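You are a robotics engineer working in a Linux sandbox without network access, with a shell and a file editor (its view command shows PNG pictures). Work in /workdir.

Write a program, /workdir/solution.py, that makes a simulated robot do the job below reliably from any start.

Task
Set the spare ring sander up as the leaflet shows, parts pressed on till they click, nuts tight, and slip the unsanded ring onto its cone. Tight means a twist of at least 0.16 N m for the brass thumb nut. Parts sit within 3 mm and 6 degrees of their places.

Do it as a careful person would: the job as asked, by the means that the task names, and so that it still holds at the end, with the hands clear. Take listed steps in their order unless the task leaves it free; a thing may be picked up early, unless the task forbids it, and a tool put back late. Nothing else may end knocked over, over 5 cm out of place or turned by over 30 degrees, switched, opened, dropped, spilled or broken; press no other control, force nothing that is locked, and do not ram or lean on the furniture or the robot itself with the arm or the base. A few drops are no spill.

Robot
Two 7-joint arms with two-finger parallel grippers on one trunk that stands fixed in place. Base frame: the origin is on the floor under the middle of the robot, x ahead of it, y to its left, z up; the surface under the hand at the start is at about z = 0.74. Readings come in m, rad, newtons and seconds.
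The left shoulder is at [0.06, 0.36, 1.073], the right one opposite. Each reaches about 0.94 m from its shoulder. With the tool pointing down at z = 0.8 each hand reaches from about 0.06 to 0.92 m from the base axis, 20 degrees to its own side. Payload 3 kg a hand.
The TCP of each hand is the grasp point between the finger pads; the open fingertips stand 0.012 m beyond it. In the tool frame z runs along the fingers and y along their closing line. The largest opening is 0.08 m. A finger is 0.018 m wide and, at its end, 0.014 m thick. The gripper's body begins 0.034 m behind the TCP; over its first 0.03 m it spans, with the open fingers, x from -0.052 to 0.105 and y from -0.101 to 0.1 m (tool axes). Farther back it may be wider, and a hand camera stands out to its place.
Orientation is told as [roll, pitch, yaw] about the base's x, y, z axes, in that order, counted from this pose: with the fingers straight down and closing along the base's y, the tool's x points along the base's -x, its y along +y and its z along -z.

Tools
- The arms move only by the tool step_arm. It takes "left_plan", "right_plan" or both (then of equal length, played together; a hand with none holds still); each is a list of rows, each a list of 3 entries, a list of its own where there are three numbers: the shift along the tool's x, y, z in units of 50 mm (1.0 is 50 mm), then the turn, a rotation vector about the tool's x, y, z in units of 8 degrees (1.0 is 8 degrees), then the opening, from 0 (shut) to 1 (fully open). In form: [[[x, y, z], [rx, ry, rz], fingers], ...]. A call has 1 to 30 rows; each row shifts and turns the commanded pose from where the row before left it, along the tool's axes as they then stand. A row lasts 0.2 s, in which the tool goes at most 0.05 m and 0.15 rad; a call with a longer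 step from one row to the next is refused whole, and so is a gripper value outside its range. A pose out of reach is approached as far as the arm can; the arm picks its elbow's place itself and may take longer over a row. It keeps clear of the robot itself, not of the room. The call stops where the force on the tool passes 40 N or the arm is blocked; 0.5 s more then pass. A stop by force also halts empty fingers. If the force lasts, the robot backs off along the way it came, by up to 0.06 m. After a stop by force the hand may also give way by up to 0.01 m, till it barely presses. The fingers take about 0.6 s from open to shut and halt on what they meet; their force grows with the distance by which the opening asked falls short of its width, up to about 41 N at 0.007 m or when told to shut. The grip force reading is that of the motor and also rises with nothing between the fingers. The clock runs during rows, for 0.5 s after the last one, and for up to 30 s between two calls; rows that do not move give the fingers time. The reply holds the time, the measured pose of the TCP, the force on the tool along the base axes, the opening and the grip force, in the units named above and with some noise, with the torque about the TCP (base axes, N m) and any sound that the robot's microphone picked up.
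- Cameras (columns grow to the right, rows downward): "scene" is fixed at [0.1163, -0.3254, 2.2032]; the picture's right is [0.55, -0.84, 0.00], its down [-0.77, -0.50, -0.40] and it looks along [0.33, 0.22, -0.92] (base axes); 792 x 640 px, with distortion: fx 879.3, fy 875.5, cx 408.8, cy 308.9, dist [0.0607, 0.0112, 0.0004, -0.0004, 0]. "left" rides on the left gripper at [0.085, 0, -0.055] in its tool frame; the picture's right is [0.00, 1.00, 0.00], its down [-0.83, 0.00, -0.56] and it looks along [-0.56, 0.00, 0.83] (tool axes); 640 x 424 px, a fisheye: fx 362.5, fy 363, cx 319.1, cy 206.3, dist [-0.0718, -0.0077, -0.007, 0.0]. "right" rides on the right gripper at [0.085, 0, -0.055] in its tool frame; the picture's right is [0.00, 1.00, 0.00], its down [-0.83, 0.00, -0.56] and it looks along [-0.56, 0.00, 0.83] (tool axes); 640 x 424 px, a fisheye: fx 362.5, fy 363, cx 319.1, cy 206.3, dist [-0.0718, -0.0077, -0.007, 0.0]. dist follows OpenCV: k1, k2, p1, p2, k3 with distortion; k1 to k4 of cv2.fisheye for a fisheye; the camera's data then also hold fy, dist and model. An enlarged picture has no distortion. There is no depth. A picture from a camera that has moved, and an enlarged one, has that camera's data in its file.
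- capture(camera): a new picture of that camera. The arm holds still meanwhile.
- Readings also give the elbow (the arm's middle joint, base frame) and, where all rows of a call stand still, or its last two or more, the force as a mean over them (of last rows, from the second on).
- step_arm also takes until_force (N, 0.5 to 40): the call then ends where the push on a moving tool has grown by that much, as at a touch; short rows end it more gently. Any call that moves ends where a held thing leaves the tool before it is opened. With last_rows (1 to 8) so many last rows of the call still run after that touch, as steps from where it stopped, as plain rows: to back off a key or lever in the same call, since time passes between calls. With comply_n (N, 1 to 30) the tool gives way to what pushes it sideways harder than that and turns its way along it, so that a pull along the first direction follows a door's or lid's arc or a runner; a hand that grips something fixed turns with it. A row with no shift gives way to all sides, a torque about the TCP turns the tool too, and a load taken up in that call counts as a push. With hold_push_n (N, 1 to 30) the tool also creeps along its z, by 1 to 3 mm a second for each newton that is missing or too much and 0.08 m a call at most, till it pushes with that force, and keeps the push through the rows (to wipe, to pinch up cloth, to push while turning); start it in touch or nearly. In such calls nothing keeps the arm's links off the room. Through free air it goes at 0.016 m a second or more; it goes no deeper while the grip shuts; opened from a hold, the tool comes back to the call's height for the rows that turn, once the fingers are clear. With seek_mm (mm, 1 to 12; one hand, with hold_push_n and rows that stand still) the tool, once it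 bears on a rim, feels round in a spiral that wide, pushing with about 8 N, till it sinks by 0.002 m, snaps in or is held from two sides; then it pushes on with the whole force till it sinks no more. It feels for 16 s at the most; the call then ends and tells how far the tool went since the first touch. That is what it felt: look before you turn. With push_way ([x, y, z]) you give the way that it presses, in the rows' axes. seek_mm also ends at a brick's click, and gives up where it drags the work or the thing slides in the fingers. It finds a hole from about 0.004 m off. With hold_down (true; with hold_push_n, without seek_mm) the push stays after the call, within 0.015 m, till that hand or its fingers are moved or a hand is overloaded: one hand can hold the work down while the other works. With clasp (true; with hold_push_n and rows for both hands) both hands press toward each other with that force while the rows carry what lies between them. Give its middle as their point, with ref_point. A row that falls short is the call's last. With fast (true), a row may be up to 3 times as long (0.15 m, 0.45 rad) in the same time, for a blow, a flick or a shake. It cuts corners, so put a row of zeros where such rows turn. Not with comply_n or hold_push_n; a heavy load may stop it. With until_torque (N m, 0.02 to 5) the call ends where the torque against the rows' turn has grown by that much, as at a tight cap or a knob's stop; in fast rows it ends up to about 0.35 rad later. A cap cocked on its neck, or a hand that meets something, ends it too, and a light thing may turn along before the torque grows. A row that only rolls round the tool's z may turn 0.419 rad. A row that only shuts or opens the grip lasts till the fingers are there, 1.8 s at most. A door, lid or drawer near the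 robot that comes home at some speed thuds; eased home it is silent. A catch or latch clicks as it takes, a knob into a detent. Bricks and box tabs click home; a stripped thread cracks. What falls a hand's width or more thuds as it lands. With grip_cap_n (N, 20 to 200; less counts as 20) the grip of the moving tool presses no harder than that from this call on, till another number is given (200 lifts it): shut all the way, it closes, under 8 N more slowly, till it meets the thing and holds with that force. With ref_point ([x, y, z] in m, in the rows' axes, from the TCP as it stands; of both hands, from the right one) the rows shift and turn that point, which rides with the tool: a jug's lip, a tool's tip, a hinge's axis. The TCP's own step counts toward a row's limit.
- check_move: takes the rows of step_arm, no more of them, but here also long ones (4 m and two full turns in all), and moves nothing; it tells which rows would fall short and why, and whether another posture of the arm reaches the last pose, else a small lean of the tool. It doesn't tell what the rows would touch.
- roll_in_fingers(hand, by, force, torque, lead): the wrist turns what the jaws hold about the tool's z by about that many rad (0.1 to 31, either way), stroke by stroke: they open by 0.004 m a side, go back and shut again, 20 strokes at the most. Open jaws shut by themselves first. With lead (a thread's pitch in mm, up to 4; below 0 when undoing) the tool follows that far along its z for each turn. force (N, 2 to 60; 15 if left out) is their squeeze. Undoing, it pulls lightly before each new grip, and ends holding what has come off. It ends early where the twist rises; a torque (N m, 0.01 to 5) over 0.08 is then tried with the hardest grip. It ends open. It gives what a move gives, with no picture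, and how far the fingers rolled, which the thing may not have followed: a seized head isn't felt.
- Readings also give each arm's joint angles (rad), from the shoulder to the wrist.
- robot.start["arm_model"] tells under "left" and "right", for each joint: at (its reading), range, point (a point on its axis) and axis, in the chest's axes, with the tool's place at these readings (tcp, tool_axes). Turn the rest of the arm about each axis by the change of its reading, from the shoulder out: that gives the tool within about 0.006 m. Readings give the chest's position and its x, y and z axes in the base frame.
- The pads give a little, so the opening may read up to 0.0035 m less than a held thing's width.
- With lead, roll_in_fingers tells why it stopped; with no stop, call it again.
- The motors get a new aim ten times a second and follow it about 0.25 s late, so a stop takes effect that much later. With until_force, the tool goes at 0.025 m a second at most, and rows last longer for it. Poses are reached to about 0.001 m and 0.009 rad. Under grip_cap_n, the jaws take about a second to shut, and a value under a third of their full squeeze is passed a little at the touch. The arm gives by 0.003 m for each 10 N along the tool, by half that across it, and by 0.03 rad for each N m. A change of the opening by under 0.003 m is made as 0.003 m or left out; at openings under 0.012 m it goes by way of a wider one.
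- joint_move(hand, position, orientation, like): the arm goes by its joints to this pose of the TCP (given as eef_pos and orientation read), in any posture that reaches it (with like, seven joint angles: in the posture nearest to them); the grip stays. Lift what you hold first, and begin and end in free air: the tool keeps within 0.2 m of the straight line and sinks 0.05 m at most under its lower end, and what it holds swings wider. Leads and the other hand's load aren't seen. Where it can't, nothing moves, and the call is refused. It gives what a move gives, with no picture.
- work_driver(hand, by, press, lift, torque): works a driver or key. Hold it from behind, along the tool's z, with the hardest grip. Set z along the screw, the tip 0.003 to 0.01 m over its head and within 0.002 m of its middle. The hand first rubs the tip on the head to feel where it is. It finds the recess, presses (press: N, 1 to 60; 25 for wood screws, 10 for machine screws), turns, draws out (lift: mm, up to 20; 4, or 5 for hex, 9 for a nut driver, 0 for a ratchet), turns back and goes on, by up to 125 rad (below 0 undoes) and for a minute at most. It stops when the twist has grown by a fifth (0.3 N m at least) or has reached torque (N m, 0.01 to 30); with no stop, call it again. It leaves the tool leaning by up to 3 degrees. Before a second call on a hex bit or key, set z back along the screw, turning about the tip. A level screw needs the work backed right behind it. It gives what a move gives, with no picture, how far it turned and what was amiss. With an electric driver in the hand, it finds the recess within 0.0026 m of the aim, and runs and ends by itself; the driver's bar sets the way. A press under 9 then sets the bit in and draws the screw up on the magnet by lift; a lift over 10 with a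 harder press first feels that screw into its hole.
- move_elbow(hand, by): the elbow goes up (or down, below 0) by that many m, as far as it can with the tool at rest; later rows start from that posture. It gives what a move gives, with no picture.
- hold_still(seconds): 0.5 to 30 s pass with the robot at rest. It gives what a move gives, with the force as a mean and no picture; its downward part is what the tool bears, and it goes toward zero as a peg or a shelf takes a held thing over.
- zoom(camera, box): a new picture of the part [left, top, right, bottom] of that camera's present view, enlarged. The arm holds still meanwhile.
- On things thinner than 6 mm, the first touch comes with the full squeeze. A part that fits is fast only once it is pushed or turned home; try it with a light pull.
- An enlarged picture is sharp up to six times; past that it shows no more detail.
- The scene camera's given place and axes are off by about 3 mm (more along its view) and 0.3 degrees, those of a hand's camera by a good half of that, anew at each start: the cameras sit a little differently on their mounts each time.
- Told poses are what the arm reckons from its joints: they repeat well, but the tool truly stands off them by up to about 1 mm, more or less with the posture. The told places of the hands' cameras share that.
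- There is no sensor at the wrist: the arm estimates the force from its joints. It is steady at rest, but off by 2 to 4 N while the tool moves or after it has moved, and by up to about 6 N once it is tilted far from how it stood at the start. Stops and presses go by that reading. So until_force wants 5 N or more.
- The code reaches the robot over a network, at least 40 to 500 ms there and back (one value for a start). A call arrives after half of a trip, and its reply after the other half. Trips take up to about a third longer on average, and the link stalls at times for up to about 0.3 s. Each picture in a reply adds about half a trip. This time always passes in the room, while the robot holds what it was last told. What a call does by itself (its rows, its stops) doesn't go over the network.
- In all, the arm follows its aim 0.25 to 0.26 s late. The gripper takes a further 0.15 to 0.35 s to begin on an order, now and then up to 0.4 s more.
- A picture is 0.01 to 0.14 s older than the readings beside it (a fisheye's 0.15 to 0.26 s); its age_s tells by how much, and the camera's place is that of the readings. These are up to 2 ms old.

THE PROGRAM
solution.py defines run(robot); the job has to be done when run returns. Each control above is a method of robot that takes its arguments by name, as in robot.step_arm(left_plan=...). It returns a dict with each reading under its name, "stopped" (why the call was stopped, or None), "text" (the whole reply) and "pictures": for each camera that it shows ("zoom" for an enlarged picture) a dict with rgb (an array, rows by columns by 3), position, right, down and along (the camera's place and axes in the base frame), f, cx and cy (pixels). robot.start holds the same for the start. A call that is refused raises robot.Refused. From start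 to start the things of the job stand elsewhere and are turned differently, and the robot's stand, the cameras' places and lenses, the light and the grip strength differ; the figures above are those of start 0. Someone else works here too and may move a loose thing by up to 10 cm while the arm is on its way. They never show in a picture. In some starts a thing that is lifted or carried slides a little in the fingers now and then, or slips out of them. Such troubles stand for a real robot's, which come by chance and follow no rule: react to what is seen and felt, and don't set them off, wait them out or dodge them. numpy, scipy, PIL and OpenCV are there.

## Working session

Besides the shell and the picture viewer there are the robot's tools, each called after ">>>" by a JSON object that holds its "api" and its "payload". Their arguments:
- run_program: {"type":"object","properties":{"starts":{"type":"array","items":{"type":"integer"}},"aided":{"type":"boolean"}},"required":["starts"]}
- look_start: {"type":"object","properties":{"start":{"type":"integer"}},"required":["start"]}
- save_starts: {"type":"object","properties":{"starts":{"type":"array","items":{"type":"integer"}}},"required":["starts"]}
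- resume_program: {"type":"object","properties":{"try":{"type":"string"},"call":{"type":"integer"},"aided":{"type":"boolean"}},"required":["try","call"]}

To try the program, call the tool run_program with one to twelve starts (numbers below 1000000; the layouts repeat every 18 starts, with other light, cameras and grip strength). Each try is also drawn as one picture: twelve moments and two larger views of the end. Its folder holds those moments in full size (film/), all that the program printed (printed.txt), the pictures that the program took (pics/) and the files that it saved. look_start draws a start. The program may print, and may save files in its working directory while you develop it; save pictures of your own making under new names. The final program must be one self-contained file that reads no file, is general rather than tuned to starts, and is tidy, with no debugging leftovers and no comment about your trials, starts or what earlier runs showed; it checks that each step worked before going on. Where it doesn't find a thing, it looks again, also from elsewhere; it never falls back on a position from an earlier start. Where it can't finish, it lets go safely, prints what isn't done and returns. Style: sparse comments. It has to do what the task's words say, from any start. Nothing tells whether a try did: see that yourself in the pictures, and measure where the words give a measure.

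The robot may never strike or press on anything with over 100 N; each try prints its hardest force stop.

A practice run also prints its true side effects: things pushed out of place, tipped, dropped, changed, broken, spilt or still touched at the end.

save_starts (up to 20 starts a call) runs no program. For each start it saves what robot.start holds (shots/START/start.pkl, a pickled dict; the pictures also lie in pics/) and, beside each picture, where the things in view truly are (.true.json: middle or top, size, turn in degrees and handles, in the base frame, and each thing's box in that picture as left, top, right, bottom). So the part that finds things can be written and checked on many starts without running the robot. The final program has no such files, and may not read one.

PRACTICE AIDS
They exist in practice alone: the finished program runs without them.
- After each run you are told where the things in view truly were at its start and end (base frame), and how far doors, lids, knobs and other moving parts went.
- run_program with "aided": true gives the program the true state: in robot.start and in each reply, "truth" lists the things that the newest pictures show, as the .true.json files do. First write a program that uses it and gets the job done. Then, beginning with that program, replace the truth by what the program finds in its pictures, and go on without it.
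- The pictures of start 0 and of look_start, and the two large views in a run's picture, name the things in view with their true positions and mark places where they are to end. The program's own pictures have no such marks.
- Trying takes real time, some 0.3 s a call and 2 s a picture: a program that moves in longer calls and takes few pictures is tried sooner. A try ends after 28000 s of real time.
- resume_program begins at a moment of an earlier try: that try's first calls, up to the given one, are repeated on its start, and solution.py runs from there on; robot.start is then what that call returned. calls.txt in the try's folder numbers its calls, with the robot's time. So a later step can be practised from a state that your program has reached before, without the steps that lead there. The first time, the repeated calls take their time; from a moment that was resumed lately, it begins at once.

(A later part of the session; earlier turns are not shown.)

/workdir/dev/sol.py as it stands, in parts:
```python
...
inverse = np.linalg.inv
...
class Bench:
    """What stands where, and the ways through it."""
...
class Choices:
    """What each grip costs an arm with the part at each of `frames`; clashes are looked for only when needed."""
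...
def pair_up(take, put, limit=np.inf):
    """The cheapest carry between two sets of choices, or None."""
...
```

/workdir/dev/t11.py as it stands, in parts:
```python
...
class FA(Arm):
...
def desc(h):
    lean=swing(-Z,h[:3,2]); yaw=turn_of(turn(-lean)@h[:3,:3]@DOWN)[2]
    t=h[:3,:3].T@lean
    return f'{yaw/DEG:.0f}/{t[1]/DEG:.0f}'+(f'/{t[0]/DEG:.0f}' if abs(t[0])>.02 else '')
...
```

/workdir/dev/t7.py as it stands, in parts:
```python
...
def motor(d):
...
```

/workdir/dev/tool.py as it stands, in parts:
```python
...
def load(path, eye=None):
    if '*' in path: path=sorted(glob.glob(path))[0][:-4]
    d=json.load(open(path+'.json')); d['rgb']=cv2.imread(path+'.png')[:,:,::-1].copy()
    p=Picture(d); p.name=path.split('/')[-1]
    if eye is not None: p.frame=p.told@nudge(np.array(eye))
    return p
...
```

```bash
cd /workdir; cat src/f_job.py
```

```text
# ---------------------------------------------------------------- the job

# Places to look at more closely, in the motor's frame.
STATIONS = [(0.1, 0.15), (0.1, 0.4), (-0.1, 0.4), (-0.3, 0.25), (-0.3, -0.05), (-0.3, -0.35), (-0.05, -0.5),
            (-0.05, -0.22), (0.16, -0.05), (-0.08, 0.15)]
# Shares of a thing's edges that a picture has to show.
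FAINT, FAIR, CLEAR = 0.4, 0.55, 0.66


class Job:
    def __init__(self, robot):
        self.robot, self.bench = robot, Bench()
        self.arms = [Arm(robot, 'right'), Arm(robot, 'left')]  # the one at work comes first
        self.overview, self.sites = [], []

    def park(self, arm):
        arm.move(self.bench.route(arm, pose((0.33, 0.56 * arm.side, 1.12), DOWN)))

    def go(self, arm, goal):
        if arm is not self.arms[0]:
            self.park(self.arms[0])
            self.arms.reverse()
        arm.move(self.bench.route(arm, goal), rest=1)

    def view(self, points, arms=None, **options):
        """Brings a camera to where it sees the points well; gives its arm."""
        views = [(*self.bench.viewpoint(arm, points, **options), arm) for arm in arms or self.arms]
        _, hand, arm = min(views, key=lambda each: each[0] + (each[2] is not self.arms[0]))
        if hand is None:
            raise NoWay('there is no place to see it from')
        arm.gap = arm.gap if arm.load else FULL_GAP
        self.go(arm, hand)
        return arm

    # ------------------------------------------------------------ finding

    def survey(self):
        bench, (right, left) = self.bench, self.arms
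        for x in (0.58, 0.5, 0.66):
            for arm, y in ((left, 0.36), (left, 0), (right, -0.36)):
                self.go(arm, pose((x, y, 1.22), leaning(0, 25 * DEG)) @ pose(-CAMERA[:3, 3]))
                if arm.eye is CAMERA:
                    arm.calibrate()
                self.overview.append(arm.capture())
            if self.find_motor():
                break
        else:
            raise Trouble('the sander was not found')
        self.find_leaflet()
        site = self.site(self.arms[0] if bench.motor[1, 3] < 0.03 else left, TOP, None)
        bench.place_motor(pose(np.r_[site[:2, 3], bench.level], site[:3, :3]))

    def find_motor(self):
        views = [(picture, picture.likeness(GREEN), picture.uncovered([])) for picture in self.overview]
        places = spot(views, np.array((0.065, 0.085)), (0.45, -0.5, 0.85), (0.95, 0.5, 0.85), [0], 5 * MM)
        for (_, place, _), yaw in itertools.product(places[:2], (0, 10, -10, 22, -22, 35, -35)):
            frame = pose((*place[:2], self.bench.level), turn(Z * yaw * DEG))
            frame, _ = locate(self.overview, MOTOR, frame, (15, 15, 1, 0, 0, 4), step=4 * MM)
            frame, share = locate(self.overview, MOTOR, frame, (4, 4, 1, 0, 0, 1.5), step=3 * MM)
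            if share > 0.45:
                self.bench.place_motor(frame)
                return True
        return False

    def find_leaflet(self):
        bench = self.bench
        solids, middle = bench.solids(fixed=MOTOR), bench.motor[:3, 3]
        views = [(picture, picture.likeness(WHITE), picture.uncovered(solids)) for picture in self.overview]
        for _, place, yaw in spot(views, np.array((0.012, 0.21)), middle + (0.03, -0.7, 0), middle + (0.2, 0.2, 0),
                                  np.arange(-12, 13, 3) * DEG)[:1]:
            frame = pose(place - 12 * MM * X, turn(Z * yaw))
            for sigma in ((6, 40, 0, 0, 0, 2), (3, 8, 0, 0, 0, 1)):
                frame, _ = locate(self.overview, LEAFLET_RIM, frame, sigma, hiders=solids, step=8 * MM)
            bench.leaflets.append(frame)

    def site(self, arm, shapes, axes):
        """The motor's frame as this arm finds it from those shapes, with its hand turned much as in `axes`."""
        bench = self.bench
        for known, known_axes, frame in self.sites:
            if known == (arm, shapes) and length(turn_of(known_axes.T @ axes)) < 35 * DEG:
                return frame
        points = apply(bench.motor, skin([shape for shape in shapes if shape is not HUBS], 6 * MM))
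        rest = [shape for shape in MOTOR if shape not in shapes]
        pictures, eye = [], None
        for _ in range(2):
            try:
                self.view(points, [arm], axes=axes, unlike=eye)
            except NoWay:
                self.view(points, [arm], unlike=eye)
            pictures.append(arm.zoom(points, 12 * MM))
            eye = pictures[-1].frame[:3, 3]
        frame, share = locate(pictures, shapes, bench.motor, (2.5, 2.5, 1.5, 0, 0, 0.3),
                              hiders=bench.solids(fixed=rest), step=MM)
        frame = frame if share > FAINT else bench.motor
        if axes is not None:
            self.sites.append(((arm, shapes), axes, frame))
        return frame

    def candidates(self, part, pictures, low, high):
        """Frames in which the part may lie between two corners, as (score, frame), best first."""
        kind, level = part.kind, self.bench.level
        solids = self.bench.solids(part, MOTOR)
        views = [(picture, picture.likeness(kind.colour), picture.uncovered(solids)) for picture in pictures]
        found = []
        for rest in kind.rests:
            points = apply(kind.standing(rest, 0 * Z), kind.points)
            height = level + 0.7 * points[:, 2].max()
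            found += [(score, kind.standing(turn(Z * yaw) @ rest, np.r_[place[:2], level])) for score, place, yaw in spot(
                views, np.abs(points[:, :2]).max(0), (*low[:2], height), (*high[:2], height), np.arange(0, 180, 15) * DEG)]
        return sorted(found, key=lambda each: -each[0])

    def identify(self, part, place, arms=None):
        """Looks closely for the part round a place; gives the share of its edges seen and its frame."""
        kind, bench = part.kind, self.bench
        size = length(kind.points, axis=1).max()
        around = np.r_[place[:2], bench.level + 0.015] + np.vstack(circle((0, 0, 0), max(size, 0.02)))
        arm = self.view(around, arms, but=part, span=max(0.2, 0.08 + size))
        found = self.candidates(part, [arm.capture()], place - 0.04, place + 0.04)
        log('local', [(score, frame[:2, 3] / MM) for score, frame in found[:3]])  #DEV
        if not found:
            return 0, None
        starts = [frame for _, frame in found if apart(frame, found[0][1])[0] < 0.015 + size / 2]
        if kind in (TAPER, CONE, NUT):
            starts += [pose(frame[:3, 3], turn(Z * np.pi) @ frame[:3, :3]) for frame in starts if abs(frame[2, 2]) < 0.9]
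        picture = arm.zoom(apply(starts[0], kind.points), 15 * MM)
        fits = [locate([picture], kind.shapes, frame, (2 + size / MM / 8,) * 2 + (0.5, 0, 0, 8), hiders=bench.solids(part))
                for frame in starts]
        frame, share = max(fits, key=lambda each: each[1])
        return share, label_upright(picture, frame) if kind is CAPACITOR else frame

    def sightings(self, part, arms):
        """Looks round the bench, from the part's last place outward; yields (share, frame) for each likely spot."""
        bench, tried = self.bench, []
        stations = [bench.motor @ (*station, 0, 1) for station in STATIONS]
        if part.hint is not None:
            stations = [part.hint, *sorted(stations, key=lambda each: length(each[:2] - part.hint[:2]))]
        for station in [None] * bool(self.overview) + stations:
            if station is not None:
                points = np.r_[station[:2], bench.level + 0.01] + np.vstack(circle((0, 0, 0), 0.06))
                with suppress(NoWay):
                    self.overview.append(self.view(points, arms, but=part, span=0.3).capture())
            found = self.candidates(part, self.overview, bench.motor[:3, 3] - (0.45, 0.62, 0), bench.motor[:3, 3] + (0.26, 0.52, 0))
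            log('spots', station, [(score, frame[:2, 3] / MM) for score, frame in found[:3]])  #DEV
            for score, frame in found:
                if score > 0.25 and bench.open_ground(frame) and all(length(frame[:2, 3] - each) > 0.04 for each in tried):
                    tried.append(frame[:2, 3])
                    with suppress(NoWay):
                        yield self.identify(part, frame[:3, 3], arms)

    def find(self, part, arms=None):
        log('== find', part.kind.name)  #DEV
        best = FAINT + 0.05, None
        if part.hint is not None:
            self.overview = []
        for sighting in self.sightings(part, arms):
            best = max(best, sighting, key=lambda each: each[0])
            if best[0] > CLEAR:
                break
        part.share, part.frame = best
        if part.frame is None:
            self.overview = []
            raise Trouble(f'the {part.kind.name} was not found')

    def lose(self, part, why):
        part.hint, part.frame, part.placed = part.frame[:3, 3], None, False
        raise Trouble(why)

    # ------------------------------------------------------------ handling

    def take(self, part, move):
        """Grips and lifts the part; gives False if it lies too differently for this move."""
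        arm, kind = move.arm, part.kind
        arm.gap = move.width + SPARE
        self.go(arm, move.source[-1])
        picture = arm.zoom(part.points(), 10 * MM)
        frame, share = locate([picture], kind.shapes, part.frame, (3, 3, 0.5, 0, 0, 3), hiders=self.bench.solids(part))
        if share < min(FAIR, part.share - 0.15):
            self.lose(part, 'it is not where it was')
        frame = label_upright(picture, frame) if kind is CAPACITOR else frame
        shift, angle = apart(frame, part.frame)
        grip, above, hover = frame @ inverse(part.frame) @ move.source
        part.frame = frame
        if shift > 5 * MM or angle > 6 * DEG:
            return False
        arm.move([above], 0.03, rest=1)
        trouble = 'the fingers met something' if arm.approach(grip, 10, 3 * MM) > 1.5 * MM else None
        if not trouble:
            arm.set_gap(0, grip_cap_n=kind.squeeze)
            log('gripped', arm.opening / MM, 'for', move.width / MM)  #DEV
            if -3.5 * MM < arm.opening - move.width < 1.5 * MM:
                arm.load, arm.width, arm.grip, part.frame = part, move.width, move.grip, None
            else:
                trouble = 'the fingers did not close on it'
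                arm.set_gap(move.width + SPARE)
        arm.move([above, hover], 0.02)
        if trouble:
            raise Trouble(trouble)
        return True

    def check_grip(self, arm):
        """Measures how the load sits in the fingers."""
        kind, frame = arm.load.kind, arm.pose @ inverse(arm.grip)
        picture = arm.zoom(apply(frame, kind.points))
        picture.hiders.pop()
        best = FAINT, frame
        for wide in (1, 3):
            if best[0] < CLEAR:
                found, share = locate([picture], kind.shapes, frame, (1.5 * wide, 0.3, 1.5 * wide, 1, 3 * wide, 1),
                                      picture.hand @ pose(Z * 6 * MM), self.bench.solids(), MM)
                best = max(best, (share - 0.03 * (wide - 1), found), key=lambda each: each[0])
        arm.grip = inverse(best[1]) @ picture.hand

    def let_go(self, arm, move):
        part, arm.load = arm.load, None
        part.frame = arm.pose @ inverse(arm.grip)
        arm.set_gap(arm.width + SPARE)
        arm.move(shifted(arm.aim, (move.target[1:] - move.target[0])[:, :3, 3]), 0.02, rest=1)

    def set_down(self, arm, move):
        part = arm.load
        self.go(arm, move.target[-1])
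        self.check_grip(arm)
        arm.move([shifted(move.frame @ arm.grip, Z * 10 * MM)], 0.03, rest=1)
        arm.approach(shifted(move.frame @ arm.grip, -Z * 0.7 * MM), 6)
        self.let_go(arm, move)
        part.frame = part.kind.lying(part.frame, self.bench.level)

    def put_away(self, arm):
        """Lays down whatever the hand holds; long parts go back into the rack."""
        part, kind, bench = arm.load, arm.load.kind, self.bench
        self.check_grip(arm)
        if kind in (TAPER, CONE):
            put = Choices(bench, arm, part, bench.motor @ part.seat.pocket @ kind.twins, held=True)
            if move := pair_up(put, put):
                self.set_down(arm, move)
                part.frame = move.frame
                return
        spots = bench.free_spots(part, [arm.pose[:3, 3]])
        for lift, rest, place in itertools.product((0, 3 * MM, 7 * MM), kind.rests, spots):
            frames, costs = kind.set_down(rest, place + Z * lift)
            put = Choices(bench, arm, part, frames, extra=costs[:, None], held=True)
            if move := pair_up(put, put):
                self.set_down(arm, move)
                return
        raise Trouble('there is no place to lay it down')

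    def insert(self, arm, move, site):
        part, seat, clicks = arm.load, arm.load.seat, arm.clicks
        frame, way = site @ inverse(self.bench.motor) @ move.frame, site[:3, :3] @ seat.way
        ready, enough = way * (seat.depth + 14 * MM), seat.detent + 2.5 * MM

        def short():
            return (arm.pose - frame @ arm.grip)[:3, 3] @ way

        self.go(arm, shifted(frame @ arm.grip, ready + site[:3, :3] @ seat.aside))
        for _ in range(3):
            self.check_grip(arm)
            home = frame @ arm.grip
            arm.move(shifted(home, np.array([ready, way * (seat.depth + 4 * MM)])), 0.01, rest=1)
            entered = arm.approach(shifted(home, way * max(seat.depth - 5 * MM, -MM)), 8, MM) < 2.5 * MM
            for attempt in range(3):
                if (entered or attempt) and short() > 0 and arm.clicks == clicks:
                    arm.approach(shifted(arm.aim, -way * (short() + 1.5 * MM)), 10, 2.5 * MM)
                if short() < enough or attempt == 2:
                    break
                arm.feel(-way)
                log('felt', short() / MM, (arm.pose - home)[:3, 3] / MM)  #DEV
            self.check_grip(arm)
            if short() < enough or arm.clicks > clicks:
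                break
            arm.move([shifted(arm.aim, ready - way * short())], 4 * MM, rest=1)
        else:
            self.sites = []
            raise Trouble('it does not go on')
        log('in', short() / MM, 'clicks', arm.clicks - clicks)  #DEV
        if seat.detent and arm.clicks == clicks and part.kind is not CONE:
            arm.push(-way, 23, seat.detent + 4 * MM)
        part.site, part.presses, part.placed, part.fast = site, 0, True, arm.clicks > clicks
        self.let_go(arm, move)

    def carry(self, part):
        move = plan(self.bench, self.arms, part)
        if not move:
            return self.rake(part)
        arm = move.arm
        log('== carry', part.kind.name, arm.name, describe(move.source[0]), '>', describe(move.target[0]), move.seated, move.cost)  #DEV
        site = move.seated and self.site(arm, part.seat.site, move.target[0, :3, :3])
        if self.take(part, move):
            self.insert(arm, move, site) if move.seated else self.set_down(arm, move)

    def rake(self, part):
        """Draws a part that no hand can get at into the open, with the steel taper."""
        bench = self.bench
        taper = next(each for each in bench.parts if each.kind is TAPER)
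        move = not (taper.placed or taper is part) and rake_grip(bench, self.arms, taper, part)
        if not move:
            raise Trouble('the hand cannot get at it')
        arm = move.arm
        log('== rake', part.kind.name, arm.name, describe(move.source[0]))  #DEV
        if not self.take(taper, move):
            return
        for _ in range(6):
            self.check_grip(arm)
            gain, stroke = rake_stroke(bench, arm, arm.grip, part)
            if not gain:
                break
            shift, above, start, end = stroke
            log('stroke', describe(start), (part.frame - bench.motor)[:2, 3] / MM, shift[:2] / MM)  #DEV
            self.go(arm, above)
            if arm.approach(start, 5, 4 * MM) < 3 * MM:
                arm.follow([end], 4 * MM, rest=1, until_force=8)
            part.hint, part.frame = part.frame[:3, 3] + shift, None
            back = shifted(arm.aim, -unit(shift) * 6 * MM)
            arm.move([back, shifted(back, (above - start)[:3, 3])], 0.01, rest=1)
            self.find(part, [arm])
            if plan(bench, self.arms, part):
                break
        self.put_away(arm)

    # ------------------------------------------------------------ making fast

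    def proud(self, part):
        """How far the part stands out of its seat."""
        arm, seat, best = self.arms[0], part.seat, (FAINT, None)
        for look in range(3):
            if best[0] > FAIR:
                break
            if look:
                arm = self.view(part.points(), but=part, unlike=(arm.pose @ CAMERA)[:3, 3])
            frame, share = locate([arm.zoom(part.points())], part.kind.shapes, part.frame, (0.7, 0.7, 2.5, 1, 1, 1),
                                  part.frame, self.bench.solids(part), MM)
            best = max(best, (share, frame), key=lambda each: each[0])
        if best[1] is None:
            self.lose(part, 'it is not on its seat')
        part.frame = best[1]
        return (inverse(part.site) @ part.frame - seat.frame)[:3, 3] @ seat.way

    def press(self, part):
        """Presses on the part's back with the fingers until it clicks or, if it has no click, stops."""
        seat, bench = part.seat, self.bench
        way, gap = bench.motor[:3, :3] @ seat.way, seat.fork * MM
        back = part.frame[:3, 3] + way * part.kind.points[:, 2].max()
        corners = np.array([(x, 7 * MM * (part.kind in (TAPER, CONE)), z) for x in (-9 * MM, 9 * MM) for z in (-2 * MM, 12 * MM)])
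        hands = []
        for lean in sorted(itertools.product((0, 7, -7, 15, -15, 28, -28), repeat=2), key=length):
            for yaw in range(0, 360, 90):
                axes = bench.motor[:3, :3] @ turn(np.r_[lean, 0] * DEG) @ leaning(yaw * DEG, 0)
                ahead = corners @ axes.T @ -way
                if abs(axes[:, 1] @ way) < 0.08:
                    hands.append(pose(back - axes @ corners[ahead > ahead.max() - MM].mean(0), axes))
        arm, (touch, ready) = bench.stance(self.arms, hands, gap, part, -way * 12 * MM)
        log('== press', arm.name, describe(touch))  #DEV
        arm.gap, clicks = gap, arm.clicks
        self.go(arm, ready)
        arm.move([shifted(touch, way * 4 * MM)], 0.01)
        arm.approach(shifted(touch, -way * 5 * MM), 6 if seat.detent else 9, MM)
        if seat.detent and arm.clicks == clicks:
            off = (part.site @ seat.frame)[:3, 3] - back
            arm.push(-way, 35, seat.detent + 12 * MM, (off - way * (off @ way)) * (part.kind in (TAPER, CONE)))
        part.presses, part.fast = part.presses + 1, part.fast or arm.clicks > clicks
        arm.move([ready, shifted(ready, Z * 0.04)], 0.01, rest=1)

    def tighten(self, part):
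        """Runs the nut down its stud until it is tight."""
        bench = self.bench
        middle = np.r_[part.frame[:2, 3], bench.level + 222 * MM]
        for lean, arm in itertools.product(range(0, 14, 2), self.arms):
            out = unit((middle - arm.shoulder) * (1, 1, 0))
            hand = pose(middle, turn(np.cross(out, Z) * lean * DEG) @ leaning(np.arctan2(out[1], out[0]) - arm.side * 45 * DEG, 0))
            if posture(arm.side, shifted(hand, Z * 0.025))[2] > 0.25:
                break
        else:
            raise Trouble('the hand cannot get at it')
        log('== tighten', arm.name, lean)  #DEV
        arm.gap = 24 * MM + SPARE
        self.go(arm, shifted(hand, Z * 0.025))
        for _ in range(5):
            arm.approach(hand, 8, 4 * MM)
            stopped = arm.read(self.robot.roll_in_fingers(hand=arm.name, by=16, torque=0.3, lead=1))
            arm.aim = arm.pose
            log('rolled', stopped, (arm.pose - hand)[:3, 3] / MM)  #DEV
            arm.set_gap(24 * MM + SPARE)
            if stopped:
                part.fast = 'torque' in stopped
                break
        arm.move([shifted(arm.aim, Z * 0.025)], 0.01, rest=1)
        part.frame[2, 3] = bench.level + 214 * MM

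    def secure(self, part):
        """Checks the part on its seat and makes it fast; gives whether it is done."""
        seat, proud = part.seat, self.proud(part)
        log('proud', proud / MM, 'fast', part.fast)  #DEV
        if part.kind is NUT and 'tighten' in SKIP: return True  #DEV
        if part.kind is NUT:
            if part.fast and proud < -4 * MM:
                return True
            self.tighten(part)
        elif part.fast and proud < 4 * MM:
            return True
        elif proud < 2.5 * MM + part.presses * 0.5 * MM and (not seat.detent or part.presses > 2 and proud < MM):
            return True
        elif seat.fork is None or (part.kind is CAPACITOR and part.presses > 1 and proud > 2 * MM):
            part.placed = False
        else:
            self.press(part)
        return False

    def mount(self, part):
        for _ in range(20):
            try:
                if self.arms[0].load:
                    self.put_away(self.arms[0])
                for lost in sorted(self.bench.parts, key=lambda each: each.kind is not PAN):
                    if lost.frame is None:
                        self.find(lost)
                if not part.placed:
                    self.carry(part)
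                if part.placed and self.secure(part):
                    part.done = True
                    return
            except Trouble as trouble:
                log('TROUBLE', part.kind.name, trouble); dump(self)  #DEV
                if hopeless(part, trouble): break  #DEV
                print(f'{part.kind.name}: {trouble}')
            except Exception:  #DEV
                log('CRASH', traceback.format_exc()); print('CRASH')  #DEV
                if hopeless(part, ''): break  #DEV
        if not KEEP_ON:  #DEV
            raise Trouble(f'the {part.kind.name} could not be fitted')

    def finish(self):
        for arm in self.arms:
            if arm.load:
                self.put_away(arm)
            self.park(arm)


def run(robot):
    job = Job(robot)
    try:
        job.survey()
        for part in job.bench.parts:
            if skipped(part): continue  #DEV
            job.mount(part)
    except (Trouble, robot.Refused) as trouble:
        print('Stopped:', trouble)
    try:
        job.finish()
    except (Trouble, robot.Refused) as trouble:
        print('Could not clear the hands:', trouble)
    left = [part.kind.name for part in job.bench.parts if not part.done]
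    print('Not done: ' + ', '.join(left) if left else 'The sander is set up and the ring is on its cone.')
```

```bash
cd /workdir; cat src/z_dev.py; cat dev/build.py; cat dev/show.py; cat dev/sec.py; ls dev; ls runs/014_start2 | head -30
```

```text
import os, time, traceback  #DEV
KEEP_ON, SKIP, T0, STATE = True, (), time.time(), dict(t=0, truth=[], pic=0)  #DEV
NAMES = dict(zip((CAPACITOR, COVER, NUT, FLANGE, DRUM, FELT, COLLAR, PAN, TAPER, CONE, CLAMP, RING), ('black capacitor', 'capacitor cover', 'brass thumb nut', 'steel flange', 'emery drum', 'hard felt wheel', 'black locking collar', 'blue dust pan', 'steel taper', 'sandpaper cone', 'brass clamp ring', 'unsanded ring')))  #DEV
def text(x):  #DEV
    if isinstance(x, (list, tuple, np.ndarray)): return '[' + ' '.join(text(e) for e in x) + ']'  #DEV
    return (f'{x:.2f}' if abs(x) < 10 else f'{x:.1f}') if isinstance(x, (float, np.floating)) else str(x)  #DEV
def log(*words, to='log.txt'):  #DEV
    if STATE['t']: open(to, 'a').write(f"{STATE['t']:.0f} " + ' '.join(text(w) for w in words) + '\n')  #DEV
def describe(h):  #DEV
    lean = swing(-Z, h[:3, 2]); yaw = turn_of(turn(-lean) @ h[:3, :3] @ DOWN)[2]; t = h[:3, :3].T @ lean  #DEV
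    return f'{yaw/DEG:.0f}/{t[1]/DEG:.0f}' + (f'/{t[0]/DEG:.0f}' if abs(t[0]) > .02 else '')  #DEV
def trace(arm, reply):  #DEV
    STATE['t'], STATE['truth'] = reply['time_s'], reply.get('truth', STATE['truth'])  #DEV
    STATE['pic'] += STATE['t'] > 0  #DEV
    extra = [l for l in reply['text'].splitlines() if not l.startswith(('left_', 'right_', 'chest', 'time_s', 'stops so far', 'truth')) and 'until_force' not in l]  #DEV
    log(STATE['pic'], arm.name[0], arm.pose[:3, 3] / MM, describe(arm.pose), 'F', arm.force, 'op', arm.opening / MM, 'q', reply[arm.name + '_joint angles'], 'room', posture(arm.side, arm.pose)[2], 'elbow', (posture(arm.side, arm.pose)[1] - reply[arm.name + '_elbow']) / MM, 'W', round(time.time() - T0), extra, to='calls.log')  #DEV
    if any('heard' in l for l in extra): log('HEARD', [l for l in extra if 'heard' in l])  #DEV
    if reply.get('stopped') and 'as much as was asked' not in reply['stopped']: log('STOPPED', reply['stopped'][:150])  #DEV
def trace_picture(arm, reply, picture):  #DEV
    STATE['truth'] = reply.get('truth', []); STATE['pic'] += 1; picture.number = STATE['pic']  #DEV
    log(STATE['pic'], 'picture', to='calls.log')  #DEV
def audit(pictures, shapes, frame, six, share, sigma):  #DEV
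    if not STATE['t']: return  #DEV
    kind = next((k for k in NAMES if k.shapes is shapes), None)  #DEV
    name = kind.name if kind else next(k for k, v in globals().items() if v is shapes)  #DEV
    true = [np.array(t['centre']) - frame[:3, 3] for t in STATE['truth'] if kind and t['name'] == NAMES[kind]]  #DEV
    numbers = [p.number for p in pictures]  #DEV
    log('fit', name, numbers, 'share', share, 'moved', six[:3] / MM, six[3:] / DEG, *(('true-est', min(true, key=length) / MM) if true else ('at', frame[:3, 3] / MM, turn_of(frame)[2] / DEG)))  #DEV
    import json; open('fits.jsonl', 'a').write(json.dumps(dict(name=name, pics=numbers, share=share, sigma=list(map(float, sigma)), frame=frame.tolist(), cams=[p.frame.tolist() for p in pictures], hiders=[[f.tolist() for _, f in p.hiders] for p in pictures], true=(min(true, key=length) + frame[:3, 3]).tolist() if true else None)) + '\n')  #DEV
def hopeless(part, trouble):  #DEV
    part.troubles = getattr(part, 'troubles', 0) + 1  #DEV
    return KEEP_ON and ('no grip' in str(trouble) or 'not found' in str(trouble) or part.troubles >= 3)  #DEV
def skipped(part):  #DEV
    return part.kind.name in SKIP  #DEV
def dump(job):  #DEV
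    import pickle; b = job.bench  #DEV
    pickle.dump(dict(motor=b.motor, leaflets=b.leaflets, frames=[p.frame for p in b.parts], goal=STATE.get('goal'), arms=[dict(name=a.name, side=a.side, aim=a.aim, pose=a.pose, gap=a.gap, opening=a.opening, load=a.load and b.parts.index(a.load), grip=a.grip, width=a.width) for a in job.arms]), open(f"state{STATE['t']:.0f}.pkl", 'wb'))  #DEV
def hand_solids(hand, gap): return [(HAND[1:2], hand), *((FINGER, hand @ frame) for frame in finger_frames(gap))]  #DEV
"""build.py [final] [NAME=value ...] -> solution.py"""
import glob, sys, re
s=''.join(open(f).read() for f in sorted(glob.glob('/workdir/src/?_*.py')))
if 'final' in sys.argv:
    out=[]; lines=s.split('\n')
    for k,l in enumerate(lines):
        if l.endswith('#DEV'): continue
        if k and lines[k-1].endswith(':  #DEV') and lines[k-1].lstrip().startswith('if not KEEP_ON'): l=l[4:]
        out.append(l)
    s='\n'.join(out).rstrip('\n')+'\n'
else:
    s+=''.join(a+'\n' for a in sys.argv[1:] if '=' in a)
compile(s,'solution.py','exec'); open('/workdir/solution.py','w').write(s); print(len(s.split('\n')),'lines')
"""show.py run pic[:k] ... -> overlay of logged fits"""
from tool import *
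import sol
def fits(run): return [json.loads(l) for l in open(f'/workdir/runs/{run}/fits.jsonl')]
def shapes_of(name): return next((k.shapes for k in NAMES if k.name==name),None) or getattr(sol,name)
def picture(run,f,j=0):
    n=f['pics'][j]; path=pic_path(run,n)
    p=load(path); p.frame=np.array(f['cams'][j]); p.hand=p.told@inverse(CAMERA); h=[np.array(x) for x in f['hiders'][j]]
    p.hiders=[(s,T) for (s,_),T in zip(hand_solids(np.eye(4),0),h)]; p.number=n
    return p
def pic_path(run,n):
    nums=[int(l.split()[1]) for l in open(f'/workdir/runs/{run}/calls.log') if l.split()[2:3]==['picture']]
    files=sorted(glob.glob(f'/workdir/runs/{run}/pics/*.png'),key=lambda f:int(os.path.basename(f).split('_')[0]))[3:]
    return files[nums.index(n)][:-4]
if __name__=='__main__':
    ims=[]; size=int(os.environ.get('S',640))
    for a in sys.argv[1:]:
        if '_start' in a: run=a; F=fits(run); continue
        n,*k=a.split(':'); fs=[f for f in F if int(n) in f['pics']]; f=fs[int(k[0])] if k else max(fs,key=lambda f:f['share'])
        p=picture(run,f,f['pics'].index(int(n))); im=draw(p,[(shapes_of(f['name']),np.array(f['frame']))],step=float(os.environ.get('STEP',.0008)))
        if size!=640: im=cv2.resize(im,(size,size*im.shape[0]//im.shape[1]),interpolation=cv2.INTER_AREA)
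        ims.append(im)
    sheet(ims,int(os.environ.get('C',2)))
"""sec.py RUNPREFIX 'part name' starts... : the log while that part was mounted"""
import sys,re,glob
pre,name,*ns=sys.argv[1:]
for n in ns:
    print('-----',n); on=False; last=None
    for l in open(f'/workdir/runs/{pre}_start{n}/log.txt'):
        m=re.match(r'\d+ == (?:carry|mount) (.*?)( left| right|$)',l)
        if m: on=m.group(1)==name
        if on:
            l=l.rstrip().replace('approach left','ap').replace(' share','').replace('true-est','T').replace(' moved',' m').replace('0.00','0').replace('fit '+name,'fit')
            l=re.sub(r'(\d\.\d)\d(?=[\] ])',lambda m:m.group(1),l) if not l.split()[1]=='fit' else re.sub(r'(?<=[\[ ])(-?\d+\.\d)\d(?=\]| -?[\d.]+[\] ])',r'\1',l)
            print(l[:150])
a.py
build.py
e1.py
e2.py
e3.py
e4.py
e5.py
e6.py
e7.py
e8.py
ev.py
ev2.py
lib0.py
meas.py
mock.py
mont.py
pp.sh
sec.py
show.py
sol.py
t1.py
t10.py
t11.py
t12.py
t13.py
t14.py
t15.py
t16.py
t17.py
t18.py
t19.py
t2.py
t20.py
t21.py
t22.py
t23.py
t24.py
t25.py
t26.py
t27.py
t28.py
t29.py
t3.py
t30.py
t31.py
t32.py
t33.py
t34.py
t35.py
t36.py
t37.py
t4.py
t5.py
t6.py
t7.py
t8.py
t9.py
tool.py
tr.py
x1.py
calls.log
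calls.txt
film
film.png
fits.jsonl
log.txt
pics
printed.txt
solution.py
state287.pkl
state298.pkl
state301.pkl
state490.pkl
state928.pkl
```

```bash
cd /workdir; cat dev/tool.py; cat dev/t37.py; cat dev/t11.py; for n in 0 2 14; do echo "--- $n"; grep -n "TROUBLE" runs/014_start$n/log.txt; tail -8 runs/014_start$n/log.txt | cut -c1-170; done
```

```text
import sys, json, glob, os, time, pickle
import numpy as np, cv2
np.set_printoptions(precision=2, suppress=True, linewidth=170)
def build(parts='abcdefghz'):
    return ''.join(open(f).read() for f in sorted(glob.glob('/workdir/src/?_*.py')) if os.path.basename(f)[0] in parts)
open('/workdir/dev/sol.py','w').write(build())
sys.path.insert(0,'/workdir/dev')
from sol import *
def load(path, eye=None):
    if '*' in path: path=sorted(glob.glob(path))[0][:-4]
    d=json.load(open(path+'.json')); d['rgb']=cv2.imread(path+'.png')[:,:,::-1].copy()
    p=Picture(d); p.name=path.split('/')[-1]
    if eye is not None: p.frame=p.told@nudge(np.array(eye))
    return p
def draw(p, solids, im=None, col=(0,255,0), step=0.0008, hide=True):
    im=np.clip(p.rgb,0,255).astype(np.uint8).copy() if im is None else im
    for sh,T in solids:
        pts,_=Sight(p,sh,None,[s for s in solids if s[0] is not sh] if hide else [],step).edges(T,p.frame)
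        for u in p.pixels(apply(T,pts)): im[int(round(u[1])),int(round(u[0]))]=col
    return im
def sheet(ims, cols, out='/tmp/m.png', scale=1):
    ims=[cv2.resize(i,None,fx=scale,fy=scale,interpolation=cv2.INTER_AREA) if scale!=1 else i for i in ims]
    h=max(i.shape[0] for i in ims)+3; w=max(i.shape[1] for i in ims)+3
    W=np.zeros((h*((len(ims)+cols-1)//cols),w*cols,3),np.uint8)
    for k,i in enumerate(ims): W[k//cols*h:k//cols*h+i.shape[0],k%cols*w:k%cols*w+i.shape[1]]=i
    cv2.imwrite(out,W[:,:,::-1])
def crop(p,im,c,r,size=480):
    u=p.pixels(np.array([c]))[0]; k=r*p.focal[0]/length(c-p.frame[:3,3])
    M=np.array([[size/2/k,0,size/2-u[0]*size/2/k],[0,size/2/k,size/2-u[1]*size/2/k]])
    return cv2.warpAffine(im,M,(size,size),flags=cv2.INTER_LINEAR)
EYE4=[0.0005,-0.0023,0.0007,0.0047,-0.0014,-0.0005]
def p4(n): return load(f'/workdir/runs/004_start0/pics/{n:03d}_zoom', EYE4 if n<56 else None)
def refine(make, dims, dsig, groups, iters=8, slacks=(0.6,0.4,0.3,0.2,0.15,0.12,0.1,0.1), step=1e-3):
    """groups: list of dict(sigma, sights=lambda dims->[Sight]); shared dims"""
    dims=np.array(dims,float); d0=dims.copy(); dsig=np.array(dsig,float); nd=len(dims)
    for g in groups:
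        g['sigma']=np.array(g['sigma'],float)
        if 'x' not in g: g['x'],g['q']=fit(g['sights'](dims),g['sigma'])
    for it in range(iters):
        sl=slacks[min(it,len(slacks)-1)]*MM
        n=nd+sum(len(g['x']) for g in groups); H=np.zeros((n,n)); b=np.zeros(n); o=nd; res=[]
        for g in groups:
            m=len(g['x']); idx=np.r_[np.arange(nd),o+np.arange(m)]
            pert=[g['sights'](dims+1e-4*np.eye(nd)[k]) if dsig[k]>0 else None for k in range(nd)]
            for j,s in enumerate(g['sights'](dims)):
                J,off,st,px=s.measure(g['x'],g['sigma']*0.01)
                if len(J)==0: continue
                fr,cam=s.place(g['x']); eye=(inverse(fr)@cam)[:3,3]
                def E(shapes):
                    f=[sh.edges(eye,s.step) for sh in shapes if sh.seen]
                    return [np.vstack(e) for e in zip(*f)]
                P,Tn=E(s.shapes); pr=lambda P: s.picture.project(apply(inverse(cam)@fr,P))
                at=pr(P[s.keep]); al=unit(pr((P+1e-4*Tn)[s.keep])-at); ac=al[:,::-1]*(1,-1)
                Jd=np.zeros((len(J),nd))
                for k in range(nd):
                    if pert[k] is None: continue
                    P2=E(pert[k][j].shapes)[0]
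                    if len(P2)==len(P): Jd[:,k]=np.clip(((pr(P2[s.keep])-at)*ac).sum(1)*px/1e-4,-0.004,0.004)
                sk=np.maximum(sl,px)[:,None]
                tr=st/(1+(off/sk)**2)**2; pick=tr.argmax(1); r=off[np.arange(len(J)),pick]; w=tr.max(1)/(0.3*MM)**2
                A=np.c_[Jd,J]; H[np.ix_(idx,idx)]+=A.T*w@A; b[idx]+=A.T@(w*r); res.append((st*(np.abs(off)<np.maximum(0.2*MM,1.2*px)[:,None])).max(1))
            o+=m
        sg=np.maximum(np.r_[dsig,np.concatenate([g['sigma'] for g in groups])],1e-9); cur=np.r_[dims-d0,np.concatenate([g['x'] for g in groups])]
        d=np.linalg.solve(H+np.diag(sg**-2.),b-cur/sg**2); dims=dims+d[:nd]; o=nd
        for g in groups: g['x']=g['x']+d[o:o+len(g['x'])]; o+=len(g['x'])
    print('dims',np.round(dims,2).tolist(),'met',np.concatenate(res).mean().round(3))
    return dims
def solid_groups(make, items, sigma, hiders=()):
    gs=[]
    for ps,T in items:
        def sights(d,ps=ps,T=T):
            ab=pose(T[:3,3]); rest=inverse(ab)@T
            return [Sight(p,make(d),(lambda x,p=p:(ab@nudge(x)@rest,p.frame)),hiders,1e-3) for p in ps]
        gs.append(dict(sigma=np.array(sigma)*np.repeat([MM,DEG],3),sights=sights,ps=ps))
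    return gs
def show_groups(gs,dims,size=400,k=1.1,r=None,c=None):
    ims=[]
    for g in gs:
        for s in g['sights'](dims):
            T,cam=s.place(g['x']); p=s.picture; old=p.frame; p.frame=cam
            im=np.clip(p.rgb,0,255).astype(np.uint8).copy(); s.step=0.0006
            for u in p.pixels(apply(T,s.edges(T,cam)[0])): im[int(round(u[1])),int(round(u[0]))]=(0,255,0)
            ims.append(im if size is None else crop(p,im,T[:3,3] if c is None else apply(T,np.array([c]))[0],r or s.shapes[0].size*k,size)); p.frame=old
    return ims
def survey(n):
    d=f'/workdir/runs/010_start{n}/pics/'
    return [load(f[:-4]) for s in ('left','right') for f in sorted(glob.glob(d+f'*_{s}.png'))[1:3]]
def truths(n):
    return json.load(open(f'/workdir/shots/{n%18}/pics/000_scene.true.json'))['things']
FS=[(.737,.05),(.737,-.25),(.787,.1),(.787,-.05),(.787,-.05),(.737,0),(.787,.05),(.737,.05),(.787,.05),(.737,.05),(.787,0),(.787,.1),(.787,0),(.737,-.05),(.737,0),(.737,0),(.737,-.05),(.737,-.05)]
def Fof(n): return pose((*FS[n%18],.74))
def rectify(p,F,z,xr=(-.45,.35),yr=(-.7,.9),res=.002):
    xs=np.arange(xr[1],xr[0],-res); ys=np.arange(yr[1],yr[0],-res)
    G=np.stack(np.broadcast_arrays(xs[:,None]+F[0,3],ys[None]+F[1,3],z),-1)
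    u=p.pixels(G.reshape(-1,3)).reshape(*G.shape[:2],2); im=p.colours(u); im[~p.holds(u)]=0
    im=im.clip(0,255).astype(np.uint8)
    for k,x in enumerate(xs):
        if abs(x/.1-round(x/.1))<res/.21: im[k,::6]=(255,255,0) if abs(x)<.01 else (0,255,255)
    for k,y in enumerate(ys):
        if abs(y/.1-round(y/.1))<res/.21: im[::6,k]=(255,255,0) if abs(y)<.01 else (0,255,255)
    return im
from t11 import *
import sol, inspect, textwrap
def explain(b,a,goal):
    src=textwrap.dedent(inspect.getsource(sol.Bench.route))
    src=src.replace("(10 * MM, 4 * MM, MM, -3 * MM)","(MM,)").replace("            if posture(arm.side, hands)[2].min() < min(0, end_reach - 0.05):","            r=posture(arm.side, hands)[2]; c=self.laden(arm,hands,gap); OUT.append((round(r.min(),2),round(c.min()*1000,1),len(via),long_way,int(r.argmin()),int(c.argmin()),len(hands)))\n            if True:")
    ns=dict(sol.__dict__,OUT=[]); exec(src,ns)
    try: ns['route'](b,a,goal)
    except Trouble: pass
    print('start',a.aim[:3,3]-b.motor[:3,3],desc(a.aim),'goal',goal[:3,3]-b.motor[:3,3],desc(goal),b.laden(a,np.array([a.aim,goal]),a.gap)*1000,posture(a.side,np.array([a.aim,goal]))[2])
    O=ns['OUT']; print(sorted(O,key=lambda o:-o[0])[:4]); print(sorted(O,key=lambda o:-o[1])[:4]); print(sorted([o for o in O if o[0]>-.3],key=lambda o:-o[1])[:4])
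if __name__=='__main__':
    b=world(10); arms=[FA(1),FA(-1)]; p=b.parts[0]; p.frame[:2,3]=b.motor[:2,3]+(-.057,.148)
    m=plan(b,arms,p); a=m.arm; print(desc(m.source[0]),desc(m.target[0]))
    a.gap=a.opening=m.width+SPARE; b.route(a,m.source[-1]); a.pose=m.source[-1]; a.load=p; a.grip=m.grip; a.opening=m.width; p.frame=None
    explain(b,a,m.target[-1])
from tool import *
import sol
NAMES={'black capacitor':CAPACITOR,'capacitor cover':COVER,'brass thumb nut':NUT,'blue dust pan':PAN}
class FA(Arm):
    def __init__(s,side): s.side=side; s.name='LR'[side<0]; s.aim=pose((.33,.56*side,1.12),DOWN); s.load=None; s.gap=s.opening=.08; s.shoulder=SHOULDER*(1,side,1)
    pose=property(lambda s:s.aim,lambda s,v:setattr(s,'aim',v))
def alltruth(n):
    out=[]
    for cam in ('scene','left','right'):
        for t in json.load(open(f'/workdir/shots/{n}/pics/000_{cam}.true.json'))['things']:
            if not any(t['name']==o['name'] and length(np.subtract(t['centre'],o['centre']))<.005 for o in out): out.append(t)
    if n==2: out.append(dict(name='black capacitor',centre=[.879,.148,.753],yaw=YAW2))
    if n==17: out.append(dict(name='brass thumb nut',centre=[.804,.103,.748],yaw=0))
    return out
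YAW2=175.4
LEAF={0:(.11,-.3),1:(.11,-.26),2:(.115,-.25),3:(.085,-.33),4:(.087,-.363),5:(.085,-.26),6:(.1,-.37),7:(.1,-.37),8:(.11,-.28),9:(.066,-.374),10:(.09,-.25),11:(.07,-.33),12:(.1,-.35),13:(.09,-.33),14:(.085,-.376),15:(.09,-.27),16:(.1,-.33),17:(.08,-.38)}
def world(n):
    b=Bench(); b.motor=Fof(n); b.leaflets=[b.motor@pose((*LEAF[n],0))]; ts=alltruth(n)
    for p in b.parts:
        if p.seat.pocket is not None: p.frame=b.motor@p.seat.pocket
        else:
            t=next((t for t in ts if NAMES.get(t['name']) is p.kind),None)
            if t is None: continue
            ts.remove(t); R=turn(Z*(t['yaw']+90)*DEG)
            if p.kind is CAPACITOR: R=turn(Z*(t['yaw']-90)*DEG)@turn(Y*np.pi/2)
            p.frame=pose(t['centre'],R)
    return b
def desc(h):
    lean=swing(-Z,h[:3,2]); yaw=turn_of(turn(-lean)@h[:3,:3]@DOWN)[2]
    t=h[:3,:3].T@lean
    return f'{yaw/DEG:.0f}/{t[1]/DEG:.0f}'+(f'/{t[0]/DEG:.0f}' if abs(t[0])>.02 else '')
def rake(b,arms,p,noise=0):
    taper=b.parts[10]; m=rake_grip(b,arms,taper,p)
    if not m: raise Trouble('no rake')
    a=m.arm; s=f' RAKE {a.name}{desc(m.source[0])}'; home=taper.frame
    a.gap=a.opening=m.width+SPARE; b.route(a,m.source[-1]); a.pose=m.source[-1]; a.load=taper; a.grip=m.grip; a.width=a.opening=m.width; taper.frame=None
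    for k in range(6):
        g,st=rake_stroke(b,a,a.grip,p)
        if not g: s+=' stuck'; break
        st=(*st[1:],st[0]); b.route(a,st[0]); a.pose=shifted(st[2],(st[0]-st[1])[:3,3])
        p.frame=pose(p.frame[:3,3]+st[3]+noise*RANDOM.normal(size=3)*(.006,.006,0),turn(Z*noise*RANDOM.normal()*.3)@p.frame[:3,:3])
        s+=f' {desc(st[1])}s{np.arccos(-(st[1]@inverse(a.grip))[2,2])/DEG:.0f}c{b.clearance(a,np.array(st[:3]),.023,b.solids(p)).min()*1000:.0f}@{np.round((p.frame-b.motor)[:2,3]*1000)}'
        pts=p.frame[:3,3]+np.vstack(circle((0,0,0),.06)); c,h=b.viewpoint(a,pts,but=p,span=.3); b.route(a,h); a.pose=h; s+=f'v{c:.1f}'
        if plan(b,arms,p): break
    put=Choices(b,a,taper,home@TAPER.twins,held=True); m=pair_up(put,put); b.route(a,m.target[-1]); a.pose=m.target[-1]; a.load=None; taper.frame=home
    return s
if __name__=='__main__':
  for n in map(int,sys.argv[1:]):
    b=world(n); arms=[FA(1),FA(-1)]; out=[]; T0=time.time()
    for p in b.parts:
        if p.frame is None: out.append(p.kind.name+' unknown'); p.frame=b.motor@p.seat.frame; continue
        if os.environ.get('LOOSE') and p.seat.pocket is not None: p.frame=b.motor@p.seat.frame; continue
        s=p.kind.name.split()[-1]+':'; t0=time.time()
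        try:
            for k in range(6):
                m=plan(b,arms,p)
                if not m: s+=rake(b,arms,p,float(os.environ.get('NOISE',0))); continue
                a=m.arm; arms.sort(key=lambda x:x is not a)
                s+=f' {a.name}{desc(m.source[0])}>{desc(m.target[0])}'+('' if m.seated else f'@{(m.frame-b.motor)[:2,3]*100}'.replace(' ',''))+f'({m.cost:.1f})'
                a.gap=a.opening=m.width+SPARE; b.route(a,m.source[-1]); a.pose=m.source[-1]; a.load=p; a.grip=m.grip; a.opening=m.width; p.frame=None
                b.route(a,shifted(m.target[0],p.seat.way*(p.seat.depth+.014)+p.seat.aside) if m.seated else m.target[-1])
                a.load=None; a.pose=m.target[-1]; p.frame=m.frame if m.seated else p.kind.lying(m.frame,.74)
                if m.seated: break
            else: s+=' ENDLESS'
        except Trouble as e:
            s+=f' TROUBLE {e}'; p.frame=b.motor@p.seat.frame
            for a in arms: a.load=None; a.pose=pose((.33,.56*a.side,1.12),DOWN)
            b.parts[10].frame=b.motor@b.parts[10].seat.pocket
        if p.kind is NUT: p.frame=shifted(p.frame,-Z*.006)
        out.append(s+(f' [{time.time()-t0:.0f}s]' if time.time()-t0>4 else ''))
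    print(n,f'{time.time()-T0:.0f}s',' | '.join(out),flush=True)
--- 0
89:217 TROUBLE thumb nut it is not where it was
130:398 TROUBLE thumb nut the thumb nut was not found
283:835 TROUBLE unsanded ring the hand cannot get at it
284:835 TROUBLE unsanded ring the hand cannot get at it
285:835 TROUBLE unsanded ring the hand cannot get at it
828 push 15 F [0.40 -12.8 -0.30] went [-0.20 0.30 0.10] aim [-2.20 10.5 -0.50]
830 HEARD [heard: snap]
830 push 19 F [-0.20 -19.0 -1.20] went [-0.40 1.50 0.30] aim [-2.30 12.0 -0.68]
835 fit clamp ring [375] share 0.94 moved [0.03 0.30 0.69] [-0.01 0.15 0.00 0.00 0.00 -0.00] true-est [0.23 1.63 -0.32]
835 proud 0.98 fast True
835 TROUBLE unsanded ring the hand cannot get at it
835 TROUBLE unsanded ring the hand cannot get at it
835 TROUBLE unsanded ring the hand cannot get at it
--- 2
92:287 TROUBLE capacitor the fingers did not close on it
97:298 TROUBLE capacitor the fingers did not close on it
100:301 TROUBLE capacitor it is not where it was
163:490 TROUBLE thumb nut the thumb nut was not found
327:928 TROUBLE unsanded ring the hand cannot get at it
328:928 TROUBLE unsanded ring the hand cannot get at it
329:928 TROUBLE unsanded ring the hand cannot get at it
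924 HEARD [heard: snap]
924 push 27 F [-0.20 -24.0 0.10] went [-0.20 1.50 0.30] aim [-3.27 14.1 1.40]
928 fit clamp ring [420] share 0.95 moved [0.30 -0.31 -1.15] [0.02 0.09 -0.00 0.00 0.00 0.00] true-est [-0.28 1.19 0.12]
928 proud 0.74 fast True
928 TROUBLE unsanded ring the hand cannot get at it
928 TROUBLE unsanded ring the hand cannot get at it
928 TROUBLE unsanded ring the hand cannot get at it
963 off [-2.46 2.16 -0.50] 0.17
--- 14
52:97 TROUBLE capacitor it slipped out of the fingers
67:115 TROUBLE capacitor the left arm was stopped: stopped in row 7 (left hand): the held thing left the tool; the commanded pose is now the measured one
70:120 TROUBLE capacitor it slipped out of the fingers
118:281 TROUBLE capacitor cover the capacitor cover was not found
146:367 TROUBLE thumb nut it is not where it was
292:755 TROUBLE unsanded ring the hand cannot get at it
293:755 TROUBLE unsanded ring the hand cannot get at it
294:755 TROUBLE unsanded ring the hand cannot get at it
748 push 15 F [-1.10 -12.7 0.40] went [0.10 0.30 0.10] aim [-1.40 11.7 0.53]
750 HEARD [heard: snap]
750 push 19 F [0.40 -14.5 2.20] went [0.20 1.40 0.40] aim [-2.16 13.5 0.38]
755 fit clamp ring [355] share 0.93 moved [0.11 0.28 0.29] [0.37 0.11 -0.00 0.00 0.00 -0.00] true-est [0.57 1.39 0.17]
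755 proud 0.86 fast True
755 TROUBLE unsanded ring the hand cannot get at it
755 TROUBLE unsanded ring the hand cannot get at it
755 TROUBLE unsanded ring the hand cannot get at it
```

```bash
cd /workdir/dev; cat > st.py <<'E'
from t11 import *
def state(run,t=None):
    fs=sorted(glob.glob(f'/workdir/runs/{run}/state*.pkl'),key=lambda f:int(os.path.basename(f)[5:-4]))
    d=pickle.load(open(fs[-1] if t is None else f'/workdir/runs/{run}/state{t}.pkl','rb'))
    b=Bench(); b.motor=d['motor']; b.leaflets=d['leaflets']
    for p,f in zip(b.parts,d['frames']): p.frame=f
    arms=[]
    for x in d['arms']:
        a=FA(x['side']); a.aim=x['aim']; a.gap=x['gap']; a.opening=x['opening']; a.load=None if x['load'] is None else b.parts[x['load']]; a.grip=x['grip']; a.width=x['width']; arms.append(a)
    return b,arms,d
E
cat > t38.py <<'E'
from st import *
for run in ('014_start0','014_start2','014_start14'):
    b,arms,d=state(run); p=b.parts[-1]
    print(run,b.motor[:3,3],[(q.kind.name,((inverse(b.motor)@q.frame)[:3,3]*1000).round(1)) for q in b.parts[9:]])
    for a in arms:
        take=Choices(b,a,p,p.frame@p.kind.twins); goals=b.motor@p.seat.frame@p.kind.twins
        fit_=Choices(b,a,p,goals,True)
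        m=pair_up(take,take,20); m2=pair_up(fit_,fit_,20)
        print(a.name,'take',m and (m.cost,desc(m.source[0])),'fit',m2 and (m2.cost,desc(m2.target[0])))
E
python t38.py; grep -h "carry unsanded" ../runs/014*/log.txt
```

```text
014_start0 [0.74 0.05 0.74] [('dust pan', array([  -1.7, -194.6,   17.3])), ('steel taper', array([  -2. , -168. ,   87.9])), ('sandpaper cone', array([  -2.4, -189.6,   87.7])), ('clamp ring', array([  -2. , -157.2,   88.8])), ('unsanded ring', array([-175., -380.,   19.]))]
R take (np.float64(1.7859561420992547), '90/10') fit None
L take (np.float64(4.624654709105077), '90/50') fit None
014_start2 [0.79 0.1  0.74] [('dust pan', array([   3.5, -194.3,   17.4])), ('steel taper', array([   2. , -167.6,   88.1])), ('sandpaper cone', array([   2.4, -188.9,   87.8])), ('clamp ring', array([   2.1, -156.6,   88.1])), ('unsanded ring', array([-175., -380.,   19.]))]
R take (np.float64(0.7222320251203436), '90/0') fit None
L take (np.float64(3.3470302789664497), '-90/-25') fit None
014_start14 [0.74 0.   0.74] [('dust pan', array([   2.7, -195.7,   16.5])), ('steel taper', array([   2.1, -168.9,   87.7])), ('sandpaper cone', array([   2.7, -190.5,   87.5])), ('clamp ring', array([   2. , -158. ,   88.2])), ('unsanded ring', array([-175., -380.,   19.]))]
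R take (np.float64(1.8411463576258884), '90/-15') fit None
L take None fit None
701 == carry unsanded ring right 90/0 > 90/0 True 1.72
1096 == carry unsanded ring right 90/0 > 90/0 True 1.48
611 == carry unsanded ring right 90/0 > 90/0 True 1.06
720 == carry unsanded ring right 90/0 > 90/0/-15 True 3.02
695 == carry unsanded ring right 90/15 > 90/15 True 2.48
626 == carry unsanded ring right 90/0 > 90/0/15 True 1.76
601 == carry unsanded ring right 90/15 > 90/15 True 2.03
584 == carry unsanded ring right 90/0 > 90/0 True 0.61
714 == carry unsanded ring right 90/10 > 90/10 True 1.99
```

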